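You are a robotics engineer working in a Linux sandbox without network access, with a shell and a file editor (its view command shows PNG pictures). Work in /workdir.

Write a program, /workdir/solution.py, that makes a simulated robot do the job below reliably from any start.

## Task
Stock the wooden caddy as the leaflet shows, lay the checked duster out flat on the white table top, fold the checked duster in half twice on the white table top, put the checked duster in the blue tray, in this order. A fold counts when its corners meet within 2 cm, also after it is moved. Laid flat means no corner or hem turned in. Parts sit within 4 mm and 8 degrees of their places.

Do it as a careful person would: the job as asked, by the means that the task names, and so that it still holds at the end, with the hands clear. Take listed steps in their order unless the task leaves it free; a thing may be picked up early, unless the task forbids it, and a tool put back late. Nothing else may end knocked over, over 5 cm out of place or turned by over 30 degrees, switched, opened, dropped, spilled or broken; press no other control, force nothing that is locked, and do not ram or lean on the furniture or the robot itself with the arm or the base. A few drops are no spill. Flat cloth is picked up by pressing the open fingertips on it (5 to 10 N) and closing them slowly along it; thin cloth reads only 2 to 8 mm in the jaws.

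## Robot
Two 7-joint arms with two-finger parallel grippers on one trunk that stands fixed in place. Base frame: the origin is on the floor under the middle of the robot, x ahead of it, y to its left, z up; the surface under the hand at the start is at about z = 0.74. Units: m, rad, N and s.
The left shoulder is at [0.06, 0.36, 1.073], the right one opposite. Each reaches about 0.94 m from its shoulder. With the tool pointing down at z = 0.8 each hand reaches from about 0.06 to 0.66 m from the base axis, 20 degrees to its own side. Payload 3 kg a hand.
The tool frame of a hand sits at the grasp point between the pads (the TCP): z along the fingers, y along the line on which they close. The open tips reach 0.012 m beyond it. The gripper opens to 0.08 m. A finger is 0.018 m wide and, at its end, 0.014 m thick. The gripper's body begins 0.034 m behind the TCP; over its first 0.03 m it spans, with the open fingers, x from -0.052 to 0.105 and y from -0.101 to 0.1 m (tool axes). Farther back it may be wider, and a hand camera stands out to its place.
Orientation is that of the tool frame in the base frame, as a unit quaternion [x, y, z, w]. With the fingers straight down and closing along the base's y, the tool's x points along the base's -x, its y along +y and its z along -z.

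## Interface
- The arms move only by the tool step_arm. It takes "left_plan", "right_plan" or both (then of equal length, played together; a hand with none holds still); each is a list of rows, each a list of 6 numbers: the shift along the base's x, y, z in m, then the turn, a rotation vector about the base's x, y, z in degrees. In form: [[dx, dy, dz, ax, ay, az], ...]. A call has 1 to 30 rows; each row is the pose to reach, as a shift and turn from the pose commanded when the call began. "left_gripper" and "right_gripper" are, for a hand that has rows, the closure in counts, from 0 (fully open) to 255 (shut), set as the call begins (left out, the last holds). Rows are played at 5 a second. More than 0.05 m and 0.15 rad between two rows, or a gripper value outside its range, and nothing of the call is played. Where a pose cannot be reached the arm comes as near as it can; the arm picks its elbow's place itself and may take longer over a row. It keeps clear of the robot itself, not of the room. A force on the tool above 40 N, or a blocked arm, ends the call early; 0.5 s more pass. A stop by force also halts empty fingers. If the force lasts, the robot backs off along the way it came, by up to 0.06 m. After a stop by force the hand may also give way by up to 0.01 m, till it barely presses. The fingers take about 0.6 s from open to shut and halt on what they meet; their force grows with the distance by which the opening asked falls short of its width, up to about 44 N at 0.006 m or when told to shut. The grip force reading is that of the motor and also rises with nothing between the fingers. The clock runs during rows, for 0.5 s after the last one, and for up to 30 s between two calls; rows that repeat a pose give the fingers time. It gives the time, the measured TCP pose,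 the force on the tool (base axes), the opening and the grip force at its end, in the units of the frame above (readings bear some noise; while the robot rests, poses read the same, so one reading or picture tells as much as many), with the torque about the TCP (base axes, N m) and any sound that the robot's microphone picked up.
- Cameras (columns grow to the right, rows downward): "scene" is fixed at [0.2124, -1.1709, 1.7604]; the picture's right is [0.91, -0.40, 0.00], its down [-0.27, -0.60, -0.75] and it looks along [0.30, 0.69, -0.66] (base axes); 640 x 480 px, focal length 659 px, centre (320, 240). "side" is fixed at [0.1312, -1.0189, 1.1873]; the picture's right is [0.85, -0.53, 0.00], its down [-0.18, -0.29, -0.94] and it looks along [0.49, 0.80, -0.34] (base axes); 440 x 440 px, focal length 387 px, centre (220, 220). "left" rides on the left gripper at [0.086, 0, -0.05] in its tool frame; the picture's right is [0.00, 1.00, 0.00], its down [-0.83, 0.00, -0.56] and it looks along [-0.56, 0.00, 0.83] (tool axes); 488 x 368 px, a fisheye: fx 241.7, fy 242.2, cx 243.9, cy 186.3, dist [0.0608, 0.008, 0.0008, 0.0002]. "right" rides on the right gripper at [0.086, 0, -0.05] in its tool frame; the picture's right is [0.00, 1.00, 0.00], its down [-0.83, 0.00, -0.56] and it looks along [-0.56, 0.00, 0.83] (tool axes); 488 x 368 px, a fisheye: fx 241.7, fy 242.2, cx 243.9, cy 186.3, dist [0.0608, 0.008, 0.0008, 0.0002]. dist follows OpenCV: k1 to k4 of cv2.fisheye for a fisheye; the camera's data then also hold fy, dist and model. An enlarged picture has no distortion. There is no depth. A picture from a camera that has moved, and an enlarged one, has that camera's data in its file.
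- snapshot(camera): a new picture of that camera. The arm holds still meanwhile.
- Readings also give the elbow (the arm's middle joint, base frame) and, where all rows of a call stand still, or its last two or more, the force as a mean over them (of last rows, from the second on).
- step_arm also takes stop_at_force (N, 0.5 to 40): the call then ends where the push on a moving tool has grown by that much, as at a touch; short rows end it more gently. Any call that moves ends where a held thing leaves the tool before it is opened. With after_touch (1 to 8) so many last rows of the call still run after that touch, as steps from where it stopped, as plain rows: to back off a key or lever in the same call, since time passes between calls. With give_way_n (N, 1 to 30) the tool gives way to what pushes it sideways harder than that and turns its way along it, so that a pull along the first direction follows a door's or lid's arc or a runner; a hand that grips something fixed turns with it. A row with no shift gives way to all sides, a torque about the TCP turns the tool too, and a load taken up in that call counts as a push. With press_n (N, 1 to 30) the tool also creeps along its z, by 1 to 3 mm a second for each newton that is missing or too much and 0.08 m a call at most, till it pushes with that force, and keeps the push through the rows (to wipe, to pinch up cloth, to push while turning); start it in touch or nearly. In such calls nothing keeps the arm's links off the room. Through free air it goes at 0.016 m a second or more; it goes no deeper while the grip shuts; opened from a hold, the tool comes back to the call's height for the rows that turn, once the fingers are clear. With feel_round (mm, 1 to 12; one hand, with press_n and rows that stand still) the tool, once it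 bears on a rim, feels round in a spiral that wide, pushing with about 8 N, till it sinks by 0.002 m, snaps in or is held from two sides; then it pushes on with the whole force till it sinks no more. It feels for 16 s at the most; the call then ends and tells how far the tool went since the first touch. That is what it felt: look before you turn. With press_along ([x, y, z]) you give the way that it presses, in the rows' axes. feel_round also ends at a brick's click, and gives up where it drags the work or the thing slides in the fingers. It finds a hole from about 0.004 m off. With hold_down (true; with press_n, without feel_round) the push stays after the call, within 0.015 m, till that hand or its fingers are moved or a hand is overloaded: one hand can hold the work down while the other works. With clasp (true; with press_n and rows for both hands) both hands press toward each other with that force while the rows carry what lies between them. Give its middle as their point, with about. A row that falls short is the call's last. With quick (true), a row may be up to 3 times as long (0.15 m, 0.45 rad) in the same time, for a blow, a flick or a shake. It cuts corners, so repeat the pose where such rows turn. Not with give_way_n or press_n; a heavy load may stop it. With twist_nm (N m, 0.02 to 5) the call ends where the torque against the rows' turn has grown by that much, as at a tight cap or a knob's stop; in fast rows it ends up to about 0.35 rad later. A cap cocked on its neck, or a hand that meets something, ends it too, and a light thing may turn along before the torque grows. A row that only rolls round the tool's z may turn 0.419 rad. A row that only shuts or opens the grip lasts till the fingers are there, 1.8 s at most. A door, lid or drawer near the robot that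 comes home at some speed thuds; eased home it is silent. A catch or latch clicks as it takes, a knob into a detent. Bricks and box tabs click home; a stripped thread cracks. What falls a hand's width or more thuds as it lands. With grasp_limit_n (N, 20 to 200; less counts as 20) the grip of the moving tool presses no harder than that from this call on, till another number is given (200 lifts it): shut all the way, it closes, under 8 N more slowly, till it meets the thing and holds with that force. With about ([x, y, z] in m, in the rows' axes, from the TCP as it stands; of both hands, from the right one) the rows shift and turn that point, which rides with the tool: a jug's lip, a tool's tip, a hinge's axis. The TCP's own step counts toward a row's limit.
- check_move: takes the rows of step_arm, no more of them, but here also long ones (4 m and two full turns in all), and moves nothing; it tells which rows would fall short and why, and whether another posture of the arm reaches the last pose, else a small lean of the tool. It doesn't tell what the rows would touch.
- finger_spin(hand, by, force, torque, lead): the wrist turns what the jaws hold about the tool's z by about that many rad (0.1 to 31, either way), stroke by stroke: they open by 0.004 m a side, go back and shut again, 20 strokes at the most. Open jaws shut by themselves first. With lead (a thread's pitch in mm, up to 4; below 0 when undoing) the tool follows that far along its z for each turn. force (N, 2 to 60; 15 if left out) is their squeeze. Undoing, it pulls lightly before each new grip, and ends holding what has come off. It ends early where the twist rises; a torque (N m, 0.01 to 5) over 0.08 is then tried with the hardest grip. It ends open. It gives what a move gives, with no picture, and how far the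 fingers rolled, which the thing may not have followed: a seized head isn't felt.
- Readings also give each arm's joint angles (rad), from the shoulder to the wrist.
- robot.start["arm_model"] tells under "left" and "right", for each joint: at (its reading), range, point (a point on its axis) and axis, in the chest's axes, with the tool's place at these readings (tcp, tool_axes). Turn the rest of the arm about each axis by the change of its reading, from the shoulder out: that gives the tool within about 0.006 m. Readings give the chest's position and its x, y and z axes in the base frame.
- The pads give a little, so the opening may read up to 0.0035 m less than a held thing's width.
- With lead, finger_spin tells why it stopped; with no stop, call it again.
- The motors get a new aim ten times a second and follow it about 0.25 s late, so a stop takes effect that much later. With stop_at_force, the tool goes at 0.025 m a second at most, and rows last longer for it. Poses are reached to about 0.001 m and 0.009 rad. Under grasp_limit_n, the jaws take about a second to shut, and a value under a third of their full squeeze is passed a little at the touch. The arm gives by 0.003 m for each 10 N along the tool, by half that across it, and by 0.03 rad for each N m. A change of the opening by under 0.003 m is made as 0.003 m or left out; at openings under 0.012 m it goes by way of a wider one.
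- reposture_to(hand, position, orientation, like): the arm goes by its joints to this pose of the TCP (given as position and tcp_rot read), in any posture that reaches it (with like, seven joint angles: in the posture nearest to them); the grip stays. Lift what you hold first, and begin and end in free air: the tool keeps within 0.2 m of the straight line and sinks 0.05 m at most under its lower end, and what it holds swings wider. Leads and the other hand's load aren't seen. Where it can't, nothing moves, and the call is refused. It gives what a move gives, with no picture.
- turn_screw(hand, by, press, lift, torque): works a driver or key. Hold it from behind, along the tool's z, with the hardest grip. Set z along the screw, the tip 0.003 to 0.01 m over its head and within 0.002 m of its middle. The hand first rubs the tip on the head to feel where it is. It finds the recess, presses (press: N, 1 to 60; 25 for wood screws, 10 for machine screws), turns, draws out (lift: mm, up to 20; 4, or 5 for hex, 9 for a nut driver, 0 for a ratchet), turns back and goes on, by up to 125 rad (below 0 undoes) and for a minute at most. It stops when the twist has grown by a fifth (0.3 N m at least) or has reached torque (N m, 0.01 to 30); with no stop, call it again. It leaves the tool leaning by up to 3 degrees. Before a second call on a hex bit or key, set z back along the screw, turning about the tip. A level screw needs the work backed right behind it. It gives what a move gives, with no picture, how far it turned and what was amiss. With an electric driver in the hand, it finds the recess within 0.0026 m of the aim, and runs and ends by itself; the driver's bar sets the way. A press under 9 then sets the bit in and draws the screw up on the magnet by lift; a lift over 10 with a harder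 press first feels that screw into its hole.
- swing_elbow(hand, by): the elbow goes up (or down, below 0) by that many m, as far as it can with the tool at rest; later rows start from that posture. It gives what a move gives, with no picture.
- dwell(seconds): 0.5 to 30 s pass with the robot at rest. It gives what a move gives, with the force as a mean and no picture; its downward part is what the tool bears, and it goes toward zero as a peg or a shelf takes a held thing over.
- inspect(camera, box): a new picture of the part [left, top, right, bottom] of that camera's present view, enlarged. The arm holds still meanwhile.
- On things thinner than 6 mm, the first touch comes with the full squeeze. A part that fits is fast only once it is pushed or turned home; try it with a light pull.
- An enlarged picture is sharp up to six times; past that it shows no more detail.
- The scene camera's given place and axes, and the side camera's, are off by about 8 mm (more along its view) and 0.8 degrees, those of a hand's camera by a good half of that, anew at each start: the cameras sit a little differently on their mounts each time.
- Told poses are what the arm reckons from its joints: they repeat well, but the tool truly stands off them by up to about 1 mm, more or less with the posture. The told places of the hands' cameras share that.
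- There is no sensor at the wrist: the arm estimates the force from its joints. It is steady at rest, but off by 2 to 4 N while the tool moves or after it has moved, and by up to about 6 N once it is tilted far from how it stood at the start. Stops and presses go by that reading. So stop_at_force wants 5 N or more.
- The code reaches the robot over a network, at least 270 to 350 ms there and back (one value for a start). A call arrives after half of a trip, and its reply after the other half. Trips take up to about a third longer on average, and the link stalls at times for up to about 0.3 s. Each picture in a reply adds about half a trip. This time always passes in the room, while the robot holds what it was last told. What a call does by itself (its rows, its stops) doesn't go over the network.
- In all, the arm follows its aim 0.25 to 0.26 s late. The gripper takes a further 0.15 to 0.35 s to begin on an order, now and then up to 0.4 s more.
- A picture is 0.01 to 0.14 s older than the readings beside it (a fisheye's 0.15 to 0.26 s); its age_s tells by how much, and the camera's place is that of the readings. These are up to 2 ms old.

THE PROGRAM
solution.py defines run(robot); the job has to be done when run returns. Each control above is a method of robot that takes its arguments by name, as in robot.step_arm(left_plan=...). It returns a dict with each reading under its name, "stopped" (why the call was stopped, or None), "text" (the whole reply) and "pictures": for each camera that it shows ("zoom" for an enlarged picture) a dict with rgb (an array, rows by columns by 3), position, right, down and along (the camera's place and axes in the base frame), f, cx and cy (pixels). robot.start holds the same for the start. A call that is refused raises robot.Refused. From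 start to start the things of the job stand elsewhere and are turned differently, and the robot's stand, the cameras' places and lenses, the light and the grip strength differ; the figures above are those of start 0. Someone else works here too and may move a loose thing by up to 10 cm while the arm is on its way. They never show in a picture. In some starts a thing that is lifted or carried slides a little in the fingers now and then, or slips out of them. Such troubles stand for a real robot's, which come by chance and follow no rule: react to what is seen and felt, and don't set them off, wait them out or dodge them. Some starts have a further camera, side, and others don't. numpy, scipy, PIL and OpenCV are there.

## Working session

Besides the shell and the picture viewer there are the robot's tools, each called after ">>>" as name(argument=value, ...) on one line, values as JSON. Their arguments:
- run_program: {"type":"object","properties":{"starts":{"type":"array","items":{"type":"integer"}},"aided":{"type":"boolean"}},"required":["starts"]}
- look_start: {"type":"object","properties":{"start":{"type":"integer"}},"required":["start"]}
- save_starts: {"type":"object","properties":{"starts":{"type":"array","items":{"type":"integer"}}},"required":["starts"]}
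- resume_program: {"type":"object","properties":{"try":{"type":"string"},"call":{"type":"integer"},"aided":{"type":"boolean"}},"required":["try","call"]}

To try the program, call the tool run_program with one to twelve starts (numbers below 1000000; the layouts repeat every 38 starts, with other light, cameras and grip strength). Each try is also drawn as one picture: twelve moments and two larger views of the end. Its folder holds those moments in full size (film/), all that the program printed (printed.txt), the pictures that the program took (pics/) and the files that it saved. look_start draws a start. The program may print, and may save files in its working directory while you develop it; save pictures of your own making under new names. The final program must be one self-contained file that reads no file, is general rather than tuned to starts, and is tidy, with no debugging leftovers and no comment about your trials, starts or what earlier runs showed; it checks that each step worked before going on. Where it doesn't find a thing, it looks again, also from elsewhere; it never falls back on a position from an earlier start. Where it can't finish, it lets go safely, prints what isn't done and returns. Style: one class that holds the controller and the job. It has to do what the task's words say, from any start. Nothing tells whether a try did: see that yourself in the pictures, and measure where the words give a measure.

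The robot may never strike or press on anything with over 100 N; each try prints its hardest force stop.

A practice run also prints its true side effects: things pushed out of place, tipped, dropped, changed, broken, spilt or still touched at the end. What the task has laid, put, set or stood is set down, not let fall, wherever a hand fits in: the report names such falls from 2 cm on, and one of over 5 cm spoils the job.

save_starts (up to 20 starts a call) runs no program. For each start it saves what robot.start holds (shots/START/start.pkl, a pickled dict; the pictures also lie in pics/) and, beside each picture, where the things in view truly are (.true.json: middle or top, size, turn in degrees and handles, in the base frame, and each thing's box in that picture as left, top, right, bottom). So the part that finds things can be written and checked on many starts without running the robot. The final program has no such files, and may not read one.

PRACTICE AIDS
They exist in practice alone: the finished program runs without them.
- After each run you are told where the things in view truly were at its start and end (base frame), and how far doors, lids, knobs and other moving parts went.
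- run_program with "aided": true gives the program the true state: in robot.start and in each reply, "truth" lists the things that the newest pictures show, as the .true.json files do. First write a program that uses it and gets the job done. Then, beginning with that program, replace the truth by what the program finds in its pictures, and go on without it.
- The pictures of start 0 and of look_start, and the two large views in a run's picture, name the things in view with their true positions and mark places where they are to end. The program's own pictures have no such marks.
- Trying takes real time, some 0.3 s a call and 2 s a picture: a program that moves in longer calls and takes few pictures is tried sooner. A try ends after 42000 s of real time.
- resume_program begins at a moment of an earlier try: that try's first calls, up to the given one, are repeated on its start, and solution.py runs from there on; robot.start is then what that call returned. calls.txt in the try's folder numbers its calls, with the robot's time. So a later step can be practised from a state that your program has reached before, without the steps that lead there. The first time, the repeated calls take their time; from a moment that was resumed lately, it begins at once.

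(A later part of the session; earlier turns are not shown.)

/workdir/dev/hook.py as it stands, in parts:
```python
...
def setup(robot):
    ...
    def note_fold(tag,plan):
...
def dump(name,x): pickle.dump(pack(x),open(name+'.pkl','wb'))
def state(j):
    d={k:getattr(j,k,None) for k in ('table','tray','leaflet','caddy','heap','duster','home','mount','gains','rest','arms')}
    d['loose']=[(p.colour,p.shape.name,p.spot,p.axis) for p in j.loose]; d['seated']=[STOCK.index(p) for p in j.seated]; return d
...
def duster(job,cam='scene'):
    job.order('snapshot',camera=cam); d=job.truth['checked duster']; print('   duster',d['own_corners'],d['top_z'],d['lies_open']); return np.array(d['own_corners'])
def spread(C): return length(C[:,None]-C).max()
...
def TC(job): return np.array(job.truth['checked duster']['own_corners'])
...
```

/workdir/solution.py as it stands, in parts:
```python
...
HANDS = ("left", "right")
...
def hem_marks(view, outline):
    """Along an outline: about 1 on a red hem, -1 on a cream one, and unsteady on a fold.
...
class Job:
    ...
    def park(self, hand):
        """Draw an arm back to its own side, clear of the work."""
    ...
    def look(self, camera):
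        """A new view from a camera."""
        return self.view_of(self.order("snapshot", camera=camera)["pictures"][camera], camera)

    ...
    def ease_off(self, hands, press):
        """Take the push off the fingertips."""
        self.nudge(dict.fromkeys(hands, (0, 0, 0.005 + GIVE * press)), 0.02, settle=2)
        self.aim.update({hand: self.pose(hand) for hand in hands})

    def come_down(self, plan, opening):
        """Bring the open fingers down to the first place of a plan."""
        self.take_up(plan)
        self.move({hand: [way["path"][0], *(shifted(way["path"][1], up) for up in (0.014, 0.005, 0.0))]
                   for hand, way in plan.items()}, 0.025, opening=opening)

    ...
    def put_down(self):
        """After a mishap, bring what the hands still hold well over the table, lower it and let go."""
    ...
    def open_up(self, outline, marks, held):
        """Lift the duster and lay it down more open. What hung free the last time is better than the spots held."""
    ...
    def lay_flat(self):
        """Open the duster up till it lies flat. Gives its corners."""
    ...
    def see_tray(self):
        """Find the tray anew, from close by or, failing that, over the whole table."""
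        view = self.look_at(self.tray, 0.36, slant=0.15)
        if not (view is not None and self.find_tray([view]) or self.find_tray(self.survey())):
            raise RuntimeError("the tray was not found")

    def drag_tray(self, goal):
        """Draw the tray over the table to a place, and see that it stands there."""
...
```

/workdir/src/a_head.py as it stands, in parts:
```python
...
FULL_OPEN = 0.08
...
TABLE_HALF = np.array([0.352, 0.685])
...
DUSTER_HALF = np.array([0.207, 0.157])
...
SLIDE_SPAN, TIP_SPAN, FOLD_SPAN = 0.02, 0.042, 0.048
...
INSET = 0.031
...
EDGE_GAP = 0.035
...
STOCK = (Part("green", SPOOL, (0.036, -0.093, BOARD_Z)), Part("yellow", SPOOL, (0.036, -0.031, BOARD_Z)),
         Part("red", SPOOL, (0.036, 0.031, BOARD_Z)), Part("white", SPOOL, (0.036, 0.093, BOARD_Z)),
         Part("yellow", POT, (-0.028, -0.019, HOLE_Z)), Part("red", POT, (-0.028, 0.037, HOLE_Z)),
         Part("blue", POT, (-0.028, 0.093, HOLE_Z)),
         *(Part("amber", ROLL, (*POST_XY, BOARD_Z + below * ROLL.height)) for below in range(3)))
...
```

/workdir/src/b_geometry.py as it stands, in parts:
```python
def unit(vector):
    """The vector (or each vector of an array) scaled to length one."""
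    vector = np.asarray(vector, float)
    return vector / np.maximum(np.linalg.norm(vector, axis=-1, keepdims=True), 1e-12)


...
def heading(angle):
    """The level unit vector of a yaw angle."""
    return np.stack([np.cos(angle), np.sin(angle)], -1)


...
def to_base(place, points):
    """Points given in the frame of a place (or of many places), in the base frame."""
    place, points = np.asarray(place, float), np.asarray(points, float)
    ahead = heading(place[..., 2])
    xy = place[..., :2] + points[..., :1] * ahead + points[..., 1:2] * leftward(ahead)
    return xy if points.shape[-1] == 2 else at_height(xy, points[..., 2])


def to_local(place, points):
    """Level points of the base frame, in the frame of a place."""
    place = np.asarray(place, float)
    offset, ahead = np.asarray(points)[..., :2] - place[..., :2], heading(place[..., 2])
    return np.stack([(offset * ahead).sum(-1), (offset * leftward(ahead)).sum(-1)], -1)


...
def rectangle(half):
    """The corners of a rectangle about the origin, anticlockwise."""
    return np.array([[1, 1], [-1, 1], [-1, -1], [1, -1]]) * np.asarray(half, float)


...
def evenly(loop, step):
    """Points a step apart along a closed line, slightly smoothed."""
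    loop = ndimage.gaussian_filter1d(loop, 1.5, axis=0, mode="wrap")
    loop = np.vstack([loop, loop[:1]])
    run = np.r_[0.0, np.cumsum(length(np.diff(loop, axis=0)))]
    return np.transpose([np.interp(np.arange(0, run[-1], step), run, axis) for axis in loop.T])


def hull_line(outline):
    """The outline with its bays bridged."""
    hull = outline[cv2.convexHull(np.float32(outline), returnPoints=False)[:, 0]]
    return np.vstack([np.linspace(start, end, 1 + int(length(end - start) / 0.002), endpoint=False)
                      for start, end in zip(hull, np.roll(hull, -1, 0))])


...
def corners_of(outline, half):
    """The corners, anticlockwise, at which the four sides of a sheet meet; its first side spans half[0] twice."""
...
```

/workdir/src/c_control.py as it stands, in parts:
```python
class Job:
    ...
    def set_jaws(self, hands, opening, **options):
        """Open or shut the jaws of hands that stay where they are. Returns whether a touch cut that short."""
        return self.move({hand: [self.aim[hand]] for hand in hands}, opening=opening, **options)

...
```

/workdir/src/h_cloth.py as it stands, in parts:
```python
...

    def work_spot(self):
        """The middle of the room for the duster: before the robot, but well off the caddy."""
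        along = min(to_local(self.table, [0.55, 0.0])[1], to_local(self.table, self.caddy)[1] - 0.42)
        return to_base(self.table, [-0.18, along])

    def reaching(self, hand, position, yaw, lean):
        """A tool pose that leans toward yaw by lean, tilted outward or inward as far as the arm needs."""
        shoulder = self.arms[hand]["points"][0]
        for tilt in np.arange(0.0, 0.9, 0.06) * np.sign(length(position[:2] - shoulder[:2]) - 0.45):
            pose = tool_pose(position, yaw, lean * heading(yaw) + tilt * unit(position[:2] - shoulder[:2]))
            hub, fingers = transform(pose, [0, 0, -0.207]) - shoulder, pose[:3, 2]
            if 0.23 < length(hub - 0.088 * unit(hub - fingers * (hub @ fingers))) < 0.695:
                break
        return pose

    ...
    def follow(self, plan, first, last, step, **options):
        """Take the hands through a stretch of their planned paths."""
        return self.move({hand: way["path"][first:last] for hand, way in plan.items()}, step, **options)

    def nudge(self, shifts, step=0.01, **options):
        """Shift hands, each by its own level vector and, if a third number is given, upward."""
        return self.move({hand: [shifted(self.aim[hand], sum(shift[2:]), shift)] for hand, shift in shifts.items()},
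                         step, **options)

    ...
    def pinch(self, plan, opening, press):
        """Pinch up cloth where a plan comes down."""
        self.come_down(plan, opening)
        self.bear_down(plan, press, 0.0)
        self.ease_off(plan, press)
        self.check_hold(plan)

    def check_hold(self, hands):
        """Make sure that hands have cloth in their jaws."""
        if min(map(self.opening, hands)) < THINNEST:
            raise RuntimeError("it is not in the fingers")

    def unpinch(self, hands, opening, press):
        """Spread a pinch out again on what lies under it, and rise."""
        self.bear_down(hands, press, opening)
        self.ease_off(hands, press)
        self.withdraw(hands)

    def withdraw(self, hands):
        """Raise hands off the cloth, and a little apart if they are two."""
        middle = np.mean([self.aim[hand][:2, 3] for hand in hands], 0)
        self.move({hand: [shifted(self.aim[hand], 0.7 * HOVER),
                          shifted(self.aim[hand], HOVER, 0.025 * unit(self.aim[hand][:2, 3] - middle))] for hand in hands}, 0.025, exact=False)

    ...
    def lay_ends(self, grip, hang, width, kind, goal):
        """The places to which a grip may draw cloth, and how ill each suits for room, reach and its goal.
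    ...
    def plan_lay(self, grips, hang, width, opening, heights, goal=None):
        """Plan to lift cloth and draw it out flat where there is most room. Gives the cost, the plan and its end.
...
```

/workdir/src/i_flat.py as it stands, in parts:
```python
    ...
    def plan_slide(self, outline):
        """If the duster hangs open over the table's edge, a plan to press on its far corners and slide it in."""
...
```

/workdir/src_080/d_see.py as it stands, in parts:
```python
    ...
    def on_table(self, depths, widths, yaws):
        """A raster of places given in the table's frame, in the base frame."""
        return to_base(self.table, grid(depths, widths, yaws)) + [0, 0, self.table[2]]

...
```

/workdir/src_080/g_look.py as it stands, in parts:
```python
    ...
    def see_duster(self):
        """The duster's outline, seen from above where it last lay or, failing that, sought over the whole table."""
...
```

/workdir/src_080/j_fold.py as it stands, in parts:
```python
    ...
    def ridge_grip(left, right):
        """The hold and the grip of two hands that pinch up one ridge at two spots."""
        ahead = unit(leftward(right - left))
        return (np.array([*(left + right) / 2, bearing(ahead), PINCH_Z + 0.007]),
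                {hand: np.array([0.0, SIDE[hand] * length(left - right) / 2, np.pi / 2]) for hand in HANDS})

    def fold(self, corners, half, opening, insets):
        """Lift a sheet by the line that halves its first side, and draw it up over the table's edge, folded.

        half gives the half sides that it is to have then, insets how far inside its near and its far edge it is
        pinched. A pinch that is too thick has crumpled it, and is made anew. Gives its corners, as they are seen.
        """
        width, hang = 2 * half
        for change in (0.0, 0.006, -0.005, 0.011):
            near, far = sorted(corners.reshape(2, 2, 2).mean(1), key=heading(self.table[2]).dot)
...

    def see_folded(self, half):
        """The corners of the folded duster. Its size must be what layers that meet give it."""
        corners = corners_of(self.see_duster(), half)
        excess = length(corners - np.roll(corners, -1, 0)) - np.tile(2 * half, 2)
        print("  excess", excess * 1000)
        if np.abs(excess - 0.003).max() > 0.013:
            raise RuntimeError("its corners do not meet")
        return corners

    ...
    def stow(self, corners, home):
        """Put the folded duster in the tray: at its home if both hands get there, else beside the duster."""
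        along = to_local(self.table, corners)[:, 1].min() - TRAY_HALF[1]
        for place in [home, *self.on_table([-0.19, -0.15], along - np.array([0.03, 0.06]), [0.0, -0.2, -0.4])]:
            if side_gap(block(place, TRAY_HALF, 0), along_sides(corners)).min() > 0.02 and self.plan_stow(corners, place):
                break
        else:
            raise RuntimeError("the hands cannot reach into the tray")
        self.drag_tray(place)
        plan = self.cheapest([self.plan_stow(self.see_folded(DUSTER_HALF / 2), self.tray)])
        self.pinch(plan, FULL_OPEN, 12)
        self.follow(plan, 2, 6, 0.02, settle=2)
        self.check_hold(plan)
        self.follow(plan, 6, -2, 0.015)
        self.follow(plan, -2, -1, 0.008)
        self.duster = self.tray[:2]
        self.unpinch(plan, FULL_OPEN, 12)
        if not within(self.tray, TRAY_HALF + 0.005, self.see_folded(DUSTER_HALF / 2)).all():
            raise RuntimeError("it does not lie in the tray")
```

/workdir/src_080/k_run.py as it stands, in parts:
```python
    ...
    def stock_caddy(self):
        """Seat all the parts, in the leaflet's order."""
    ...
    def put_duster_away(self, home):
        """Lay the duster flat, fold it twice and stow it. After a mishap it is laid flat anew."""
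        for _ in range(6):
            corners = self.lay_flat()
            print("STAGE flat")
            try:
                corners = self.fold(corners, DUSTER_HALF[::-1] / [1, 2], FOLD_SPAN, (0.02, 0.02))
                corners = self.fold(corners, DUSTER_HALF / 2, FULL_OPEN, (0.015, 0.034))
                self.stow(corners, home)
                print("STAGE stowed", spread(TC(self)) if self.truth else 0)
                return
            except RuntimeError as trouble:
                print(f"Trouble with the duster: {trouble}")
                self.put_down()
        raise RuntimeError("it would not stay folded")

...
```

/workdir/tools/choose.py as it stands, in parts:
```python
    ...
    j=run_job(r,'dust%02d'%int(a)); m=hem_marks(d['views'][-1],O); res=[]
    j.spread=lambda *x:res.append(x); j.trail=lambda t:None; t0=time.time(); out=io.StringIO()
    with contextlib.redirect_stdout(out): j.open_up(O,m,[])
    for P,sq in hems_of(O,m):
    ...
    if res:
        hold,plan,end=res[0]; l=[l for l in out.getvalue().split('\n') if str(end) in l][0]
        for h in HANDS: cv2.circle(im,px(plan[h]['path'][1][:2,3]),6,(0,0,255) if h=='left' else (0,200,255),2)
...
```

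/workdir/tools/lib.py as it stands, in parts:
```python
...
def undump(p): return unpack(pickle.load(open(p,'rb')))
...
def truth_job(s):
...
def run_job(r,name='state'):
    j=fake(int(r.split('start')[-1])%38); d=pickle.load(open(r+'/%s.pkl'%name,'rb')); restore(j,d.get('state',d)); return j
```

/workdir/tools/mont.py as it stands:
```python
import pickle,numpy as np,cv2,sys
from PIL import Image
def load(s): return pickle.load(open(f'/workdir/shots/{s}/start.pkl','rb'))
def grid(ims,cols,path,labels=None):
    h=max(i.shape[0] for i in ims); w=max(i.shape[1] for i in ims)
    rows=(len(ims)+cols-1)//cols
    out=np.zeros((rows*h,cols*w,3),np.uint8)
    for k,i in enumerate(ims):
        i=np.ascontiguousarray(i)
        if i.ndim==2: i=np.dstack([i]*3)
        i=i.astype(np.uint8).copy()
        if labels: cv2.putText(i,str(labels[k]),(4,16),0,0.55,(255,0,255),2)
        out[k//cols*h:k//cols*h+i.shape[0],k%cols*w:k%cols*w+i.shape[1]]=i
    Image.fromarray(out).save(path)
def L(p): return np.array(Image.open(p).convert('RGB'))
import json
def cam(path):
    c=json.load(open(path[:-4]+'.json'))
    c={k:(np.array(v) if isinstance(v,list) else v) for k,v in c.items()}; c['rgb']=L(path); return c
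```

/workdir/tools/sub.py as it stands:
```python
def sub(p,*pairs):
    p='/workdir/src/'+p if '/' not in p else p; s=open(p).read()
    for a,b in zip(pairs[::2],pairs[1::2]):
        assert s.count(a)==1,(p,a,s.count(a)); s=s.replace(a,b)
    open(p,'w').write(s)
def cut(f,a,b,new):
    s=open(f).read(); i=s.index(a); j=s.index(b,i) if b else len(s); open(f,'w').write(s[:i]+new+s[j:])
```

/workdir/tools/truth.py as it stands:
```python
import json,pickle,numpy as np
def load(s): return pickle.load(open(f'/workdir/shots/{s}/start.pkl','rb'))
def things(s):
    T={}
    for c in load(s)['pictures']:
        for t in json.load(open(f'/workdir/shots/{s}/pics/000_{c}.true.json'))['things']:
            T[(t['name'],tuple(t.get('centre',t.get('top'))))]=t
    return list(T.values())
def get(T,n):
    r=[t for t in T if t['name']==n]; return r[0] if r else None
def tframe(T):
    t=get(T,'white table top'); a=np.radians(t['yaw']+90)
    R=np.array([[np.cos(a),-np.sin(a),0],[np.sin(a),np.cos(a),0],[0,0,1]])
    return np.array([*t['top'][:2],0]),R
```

```bash
cd /workdir && python3 - <<'E'
exec(open('tools/sub.py').read())
cut('src/j_fold.py','    def fold(','    def see_folded(','''    def plan_fold(self, corners, half, opening, insets, goal):
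        """Plan to lift a sheet by the line that halves its first side, insets inside its near and its far edge."""
        near, far = sorted(corners.reshape(2, 2, 2).mean(1), key=heading(self.table[2]).dot)
        spots = [near + insets[0] * unit(far - near), far - insets[1] * unit(far - near)]
        grips = [(*self.ridge_grip(*spots[::way]), {"in": 0.0}) for way in (1, -1)]
        return self.plan_lay(grips, 2 * half[1], 2 * half[0], opening, (2 * half[1], 0.012, 0.012), goal)[1:]

    def fold(self, corners, half, opening, insets, goal=None):
        """Lift a sheet by its middle line, and draw it up over the table's edge, folded.

        half gives the half sides that it is to have then. A pinch that has crumpled it or
        has not taken its very middle is made anew. Gives its corners, as they are seen.
        """
        for attempt in range(14):
            plan, end = self.plan_fold(corners, half, opening, insets, goal)
            self.span = opening
            self.note_fold("start", plan)
            self.pinch(plan, opening, self.press)
            self.note_fold("pinch", plan)
            if self.holds_middle(plan, 2 * half[1] - opening / 2, attempt):
                break
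            self.unpinch(plan, opening, self.press)
            corners = corners_of(self.see_duster(), half[::-1] * [2, 1])
        else:
            raise RuntimeError("the jaws would not take its middle")
        self.folded = True
        self.follow(plan, 2, 6, 0.02, settle=4)
        self.note_fold("hang", plan)
        self.check_hold(plan)
        self.follow(plan, 6, -1, 0.015)
        self.note_fold("lay", plan)
        self.duster = to_base(end, [-half[1], 0.0])
        self.set_jaws(plan, 0.024)
        for shift in ((0, 0, 0.006), 0.05 * heading(end[2])):
            self.nudge(dict.fromkeys(plan, shift), exact=False)
        self.withdraw(plan)
        self.note_fold("end", plan)
        return self.see_folded(half)

''')
sub('k_run.py','FULL_OPEN, (0.015, 0.034))','FULL_OPEN, (0.015, 0.034), self.work_spot(0.12, 0.3))')
cut('src/h_cloth.py','    def work_spot(','    def reaching(','''    def work_spot(self, left=0.0, clear=0.42):
        """The middle of the room for the duster: before the robot or to the left of that, but clear of the caddy."""
        along = min(to_local(self.table, [0.55, left])[1], to_local(self.table, self.caddy)[1] - clear)
        return to_base(self.table, [-0.18, along])

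''')
E
cat tools/dry.py
```

```text
exec(open('/workdir/tools/lib.py').read())
exec(open(sys.argv[1]).read())
J=truth_job(34); J.truth={'tray':0}; J.robot.inspect=lambda **k:{}
resume=lambda r:J; duster=lambda j,**k:np.array(eval(sys.argv[2])); layers=lambda j,y,t:print('L',t) or duster(j); dump=lambda *a:None
run(None)
```

```bash
cd /workdir && cat > tools/chain.py <<'E'
exec(open('/workdir/tools/lib.py').read())
import io,contextlib,re
def sheet(c,yaw,half): return evenly(hull_line(to_base([*c,yaw],rectangle(half))),0.002)
for s in map(int,sys.argv[1:]):
    j=truth_job(s); j.loose=[]; j.seated=list(STOCK); home=j.tray; j.tray=j.on_table([-0.15],[-0.54],[0.0])[0]; msg=''
    for k in (0,1):
        out=io.StringIO(); msg+=' ||'
        try:
            with contextlib.redirect_stdout(out):
                H=DUSTER_HALF[::-1] if k==0 else DUSTER_HALF
                grip=j.ridge_grip(np.array([0,H[1]-INSET]),np.array([0,INSET-H[1]]))[1]; grip={h:-p for h,p in grip.items()}
                ends,costs=j.lay_ends(grip,2*H[0]-0.05,2*H[1],'out',j.work_spot()); e=ends[costs.argmin()]; msg+=' out %.1f'%costs.min()
                al=to_local(j.table,e)[1]; d=H[0]-0.04
                msg+=' sl' if j.plan_slide(sheet(to_base(j.table,[d-0.005-TABLE_HALF[0],al]),j.table[2],(d,H[1]))) else ' NOSLIDE'
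                C=corners_of(sheet(to_base(j.table,[H[0]+EDGE_GAP-TABLE_HALF[0],al]),j.table[2],H),DUSTER_HALF)
                for half,span,ins,goal in ((DUSTER_HALF[::-1]/[1,2],FOLD_SPAN,(0.02,0.02),None),(DUSTER_HALF/2,FULL_OPEN,(0.015,0.034),j.work_spot(0.12,0.3))):
                    plan,end=j.plan_fold(C,half,span,ins,goal); j.duster=to_base(end,[-half[1],0.0]); C=corners_of(sheet(j.duster,end[2],half[::-1]),half)
                    w=out.getvalue().split('\n')[-2].split(); msg+=' f %s/%s %s'%(w[1],w[-1],j.duster.round(2))
                if k==0:
                    def drag(p): raise KeyError('home' if p is home else p[:2].round(2))
                    j.drag_tray=drag; j.stow(C,home)
        except KeyError as e: msg+=' stow %s'%e.args[0]
        except RuntimeError as e: msg+=' FAIL '+str(e)[-18:]
    print(s,msg,flush=True)
E
export OMP_NUM_THREADS=1; (python3 tools/chain.py 2 3 8 10 15 28 33 & python3 tools/chain.py 16 23 24 29 31 36 18; wait) 2>&1 | sort -n
```

```text
2  || out 0.4 sl f 0.7/0.5 [0.59 0.01] f 1.69/1.3 [0.54 0.11] stow [ 0.64 -0.13] || out 1.4 sl f 0.17/0.1 [0.59 0.01] f 1.69/1.3 [0.54 0.11]
3  || out 0.4 sl f 1.23/1.0 [ 0.59 -0.15] f 1.71/1.6 [ 0.56 -0.03] stow [ 0.62 -0.27] || out 1.4 sl f 0.19/0.1 [ 0.59 -0.15] f 1.71/1.6 [ 0.56 -0.03]
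8  || out 0.5 sl f 1.79/2.2 [ 0.61 -0.1 ] f 1.73/1.5 [0.6  0.06] stow [ 0.63 -0.19] || out 1.9 sl f 0.18/0.1 [ 0.62 -0.04] f 1.73/1.5 [0.6  0.06]
10  || out 5.7 NOSLIDE f 4.71/0.8 [ 0.6  -0.08] FAIL  cannot lay it out || out 35.7 NOSLIDE FAIL  cannot lay it out
15  || out 0.5 sl f 0.97/0.9 [ 0.58 -0.13] f 1.74/1.5 [ 0.56 -0.05] stow [ 0.59 -0.3 ] || out 1.6 sl f 0.19/0.1 [ 0.58 -0.13] f 1.74/1.5 [ 0.56 -0.05]
16  || out 0.8 sl f 1.36/1.2 [ 0.57 -0.08] f 1.8/1.4 [ 0.46 -0.01] stow [ 0.48 -0.27] || out 0.7 sl f 1.13/0.7 [ 0.57 -0.08] f 1.8/1.4 [ 0.46 -0.01]
18  || out 0.4 sl f 1.38/1.0 [ 0.54 -0.1 ] f 1.59/2.6 [ 0.46 -0.02] stow [ 0.5  -0.27] || out 0.2 sl f 0.74/0.6 [ 0.54 -0.1 ] f 1.59/2.6 [ 0.46 -0.02]
23  || out 3.2 NOSLIDE f 2.47/1.0 [ 0.55 -0.2 ] f 2.1/1.5 [ 0.53 -0.14] stow [ 0.46 -0.38] || out 1.6 sl f 2.0/0.9 [ 0.56 -0.14] f 2.25/1.5 [ 0.53 -0.14]
24  || out 1.0 sl f 1.37/2.2 [ 0.57 -0.09] f 1.76/1.4 [ 0.46 -0.01] stow [ 0.49 -0.27] || out 0.5 sl f 1.13/0.9 [ 0.57 -0.09] f 1.76/1.4 [ 0.46 -0.01]
28  || out 0.6 sl f 0.88/0.9 [ 0.58 -0.17] f 1.51/1.5 [ 0.56 -0.07] stow [ 0.59 -0.32] || out 1.8 sl f 0.24/0.1 [ 0.58 -0.17] f 1.51/1.5 [ 0.56 -0.07]
29  || out 1.0 sl f 1.87/1.0 [ 0.57 -0.25] f 2.11/2.5 [ 0.54 -0.18] stow [ 0.45 -0.43] || out 1.8 sl f 1.63/0.6 [ 0.57 -0.25] f 2.11/2.5 [ 0.54 -0.18]
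31  || out 1.8 sl f 1.93/0.6 [ 0.57 -0.18] f 2.1/1.9 [ 0.53 -0.1 ] stow [ 0.45 -0.35] || out 1.8 sl f 1.7/0.5 [ 0.57 -0.18] f 2.1/1.9 [ 0.53 -0.1 ]
33  || out 0.8 sl f 1.41/1.0 [ 0.62 -0.17] f 1.74/1.5 [ 0.59 -0.09] FAIL each into the tray || out 2.3 sl f 0.37/0.1 [ 0.62 -0.17] f 1.74/1.5 [ 0.59 -0.09]
36  || out 0.3 sl f 0.53/0.2 [ 0.52 -0.02] f 1.6/1.8 [0.46 0.01] stow [ 0.55 -0.22] || out 0.2 sl f 0.3/0.1 [ 0.52 -0.02] f 1.6/1.8 [0.46 0.01]
```

```bash
cd /workdir && sed -i 's/work_spot(0.12, 0.3)/work_spot(0.12, 0.15)/' src/k_run.py tools/chain.py && cat > dev/f6.py <<'E'
class Enough(BaseException): pass
def errs(job,tag): return np.array([eval(w) for w in job.line.split('| %s '%tag)[1].split()[:2]])
def peek(job,plan,reach,tag):
    job.nridge=getattr(job,'nridge',0)+1; V={h:job.look(h) for h in HANDS}
    dump('ridge%02d'%job.nridge,dict(views={h:{k:v for k,v in w.items() if k!='image'} for h,w in V.items()},reach=reach,line=job.line,truth=TC(job),tag=tag,span=job.span,dust=job.ndust))
    print('  RIDGE',job.nridge,tag,job.line)
def trial(job,span,press,steps):
    C=corners_of(job.see_duster(),np.array([0.157,0.1035])); plan,_=job.plan_fold(C,DUSTER_HALF/2,span,(0.015,0.034),None)
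    job.span,job.press=span,press; job.note_fold('start',plan); job.come_down(plan,span)
    push={"press_n": press, "press_along": [0, 0, -1]}; job.nudge(dict.fromkeys(plan, (0, 0)), settle=4, **push)
    for o in np.linspace(span,0,steps+1)[1:]:
        job.set_jaws(plan,o,grasp_limit_n=200,**push)
        if o: job.note_fold('c',plan)
    job.ease_off(plan,press); job.note_fold('pinch',plan); peek(job,plan,0.157-span/2,'T%d'%steps); job.unpinch(plan,span,press)
def run(robot):
    job=setup(robot); job.rounds=14; job.press=8; job.line=''
    def holds_middle(plan,reach,attempt):
        peek(job,plan,reach,'F'); e=errs(job,'p')
        return max(map(job.opening,HANDS))<0.0015+0.055*job.span and (np.abs(e).max()<8+attempt if reach>0.15 else np.abs(e.mean(0)).max()<6+attempt)
    job.holds_middle=holds_middle
    try:
        job.stock_caddy(); print('STAGE stocked',job.ncall); dump('stocked',state(job))
        job.duster, job.heap = job.duster if job.heap else job.work_spot(), []
        job.see_tray(); home=job.home=job.tray; job.drag_tray(job.on_table([-0.15], [-0.54], [0.0])[0])
        job.fold(job.lay_flat(), DUSTER_HALF[::-1] / [1, 2], FOLD_SPAN, (0.02, 0.02))
        for a in ((0.08,8,1),(0.08,20,1),(0.08,12,4),(0.048,12,1),(0.08,20,1),(0.072,12,1),(0.08,4,1)):
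            try: trial(job,*a)
            except RuntimeError as e: print('Trouble',e); job.put_down()
        job.press=14
        C=job.fold(corners_of(job.see_duster(),np.array([0.157,0.1035])), DUSTER_HALF / 2, FULL_OPEN, (0.015, 0.034), job.work_spot(0.12, 0.15))
        job.stow(C,home); print('STAGE stowed',spread(TC(job))); job.drag_tray(home); job.see_folded(DUSTER_HALF/2); print('STAGE home',spread(TC(job)))
    except Exception: traceback.print_exc(file=sys.stdout)
    dump('state',state(job))
E
tools/build.sh dev/hook.py dev/f6.py && python3 -c "import ast;ast.parse(open('solution.py').read())" && OMP_NUM_THREADS=1 python3 tools/chain.py 33 && sed -i 's/j.open_up(O,m,\[\])/j.open_up(O,m,[],0)/; s/j.trail=lambda t:None/j.trail=lambda *t:None/; s/hold,plan,end=res\[0\]/hold,plan,end,_=res[0]/' tools/choose.py && python3 - <<'E'
exec(open('/workdir/tools/lib.py').read())
r='/workdir/runs/080_start30'; d=undump(r+'/dust09.pkl'); j=run_job(r,'dust09'); j.note_action=j.note_hang=lambda:None
for h in HANDS: j.park(h)
j.open_up(d['outline'],hem_marks(d['views'][-1],d['outline']),[],1)
E
```

```text
33  || out 0.8 sl f 1.41/1.0 [ 0.62 -0.17] f 1.74/1.5 [ 0.59 -0.09] FAIL each into the tray || out 2.3 sl f 0.37/0.1 [ 0.62 -0.17] f 1.74/1.5 [ 0.59 -0.09]
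  holds 2.00 1.67W 1.62 2.47W 0.77 0.27 0.75 0.71 0.40 0.77
  lay 0.44 left right [ 0.3254 -0.1522  2.9768] out inf 0.5
  act W2.5 [ 0.3254 -0.1522  2.9768]
  taut 0.401
```

```bash
cd /workdir && python3 - <<'E'
exec(open('tools/sub.py').read())
sub('j_fold.py','[-0.19, -0.15], along - np.array([0.03, 0.06]), [0.0, -0.2, -0.4])','[-0.19, -0.15, -0.23], along - np.array([0.025, 0.05]), [0.0, -0.2, 0.2, -0.4])')
E
OMP_NUM_THREADS=1 python3 tools/chain.py 33; tools/build.sh dev/hook.py dev/f6.py
```

```text
33  || out 0.8 sl f 1.41/1.0 [ 0.62 -0.17] f 1.74/1.5 [ 0.59 -0.09] stow [ 0.6  -0.34] || out 2.3 sl f 0.37/0.1 [ 0.62 -0.17] f 1.74/1.5 [ 0.59 -0.09]
```

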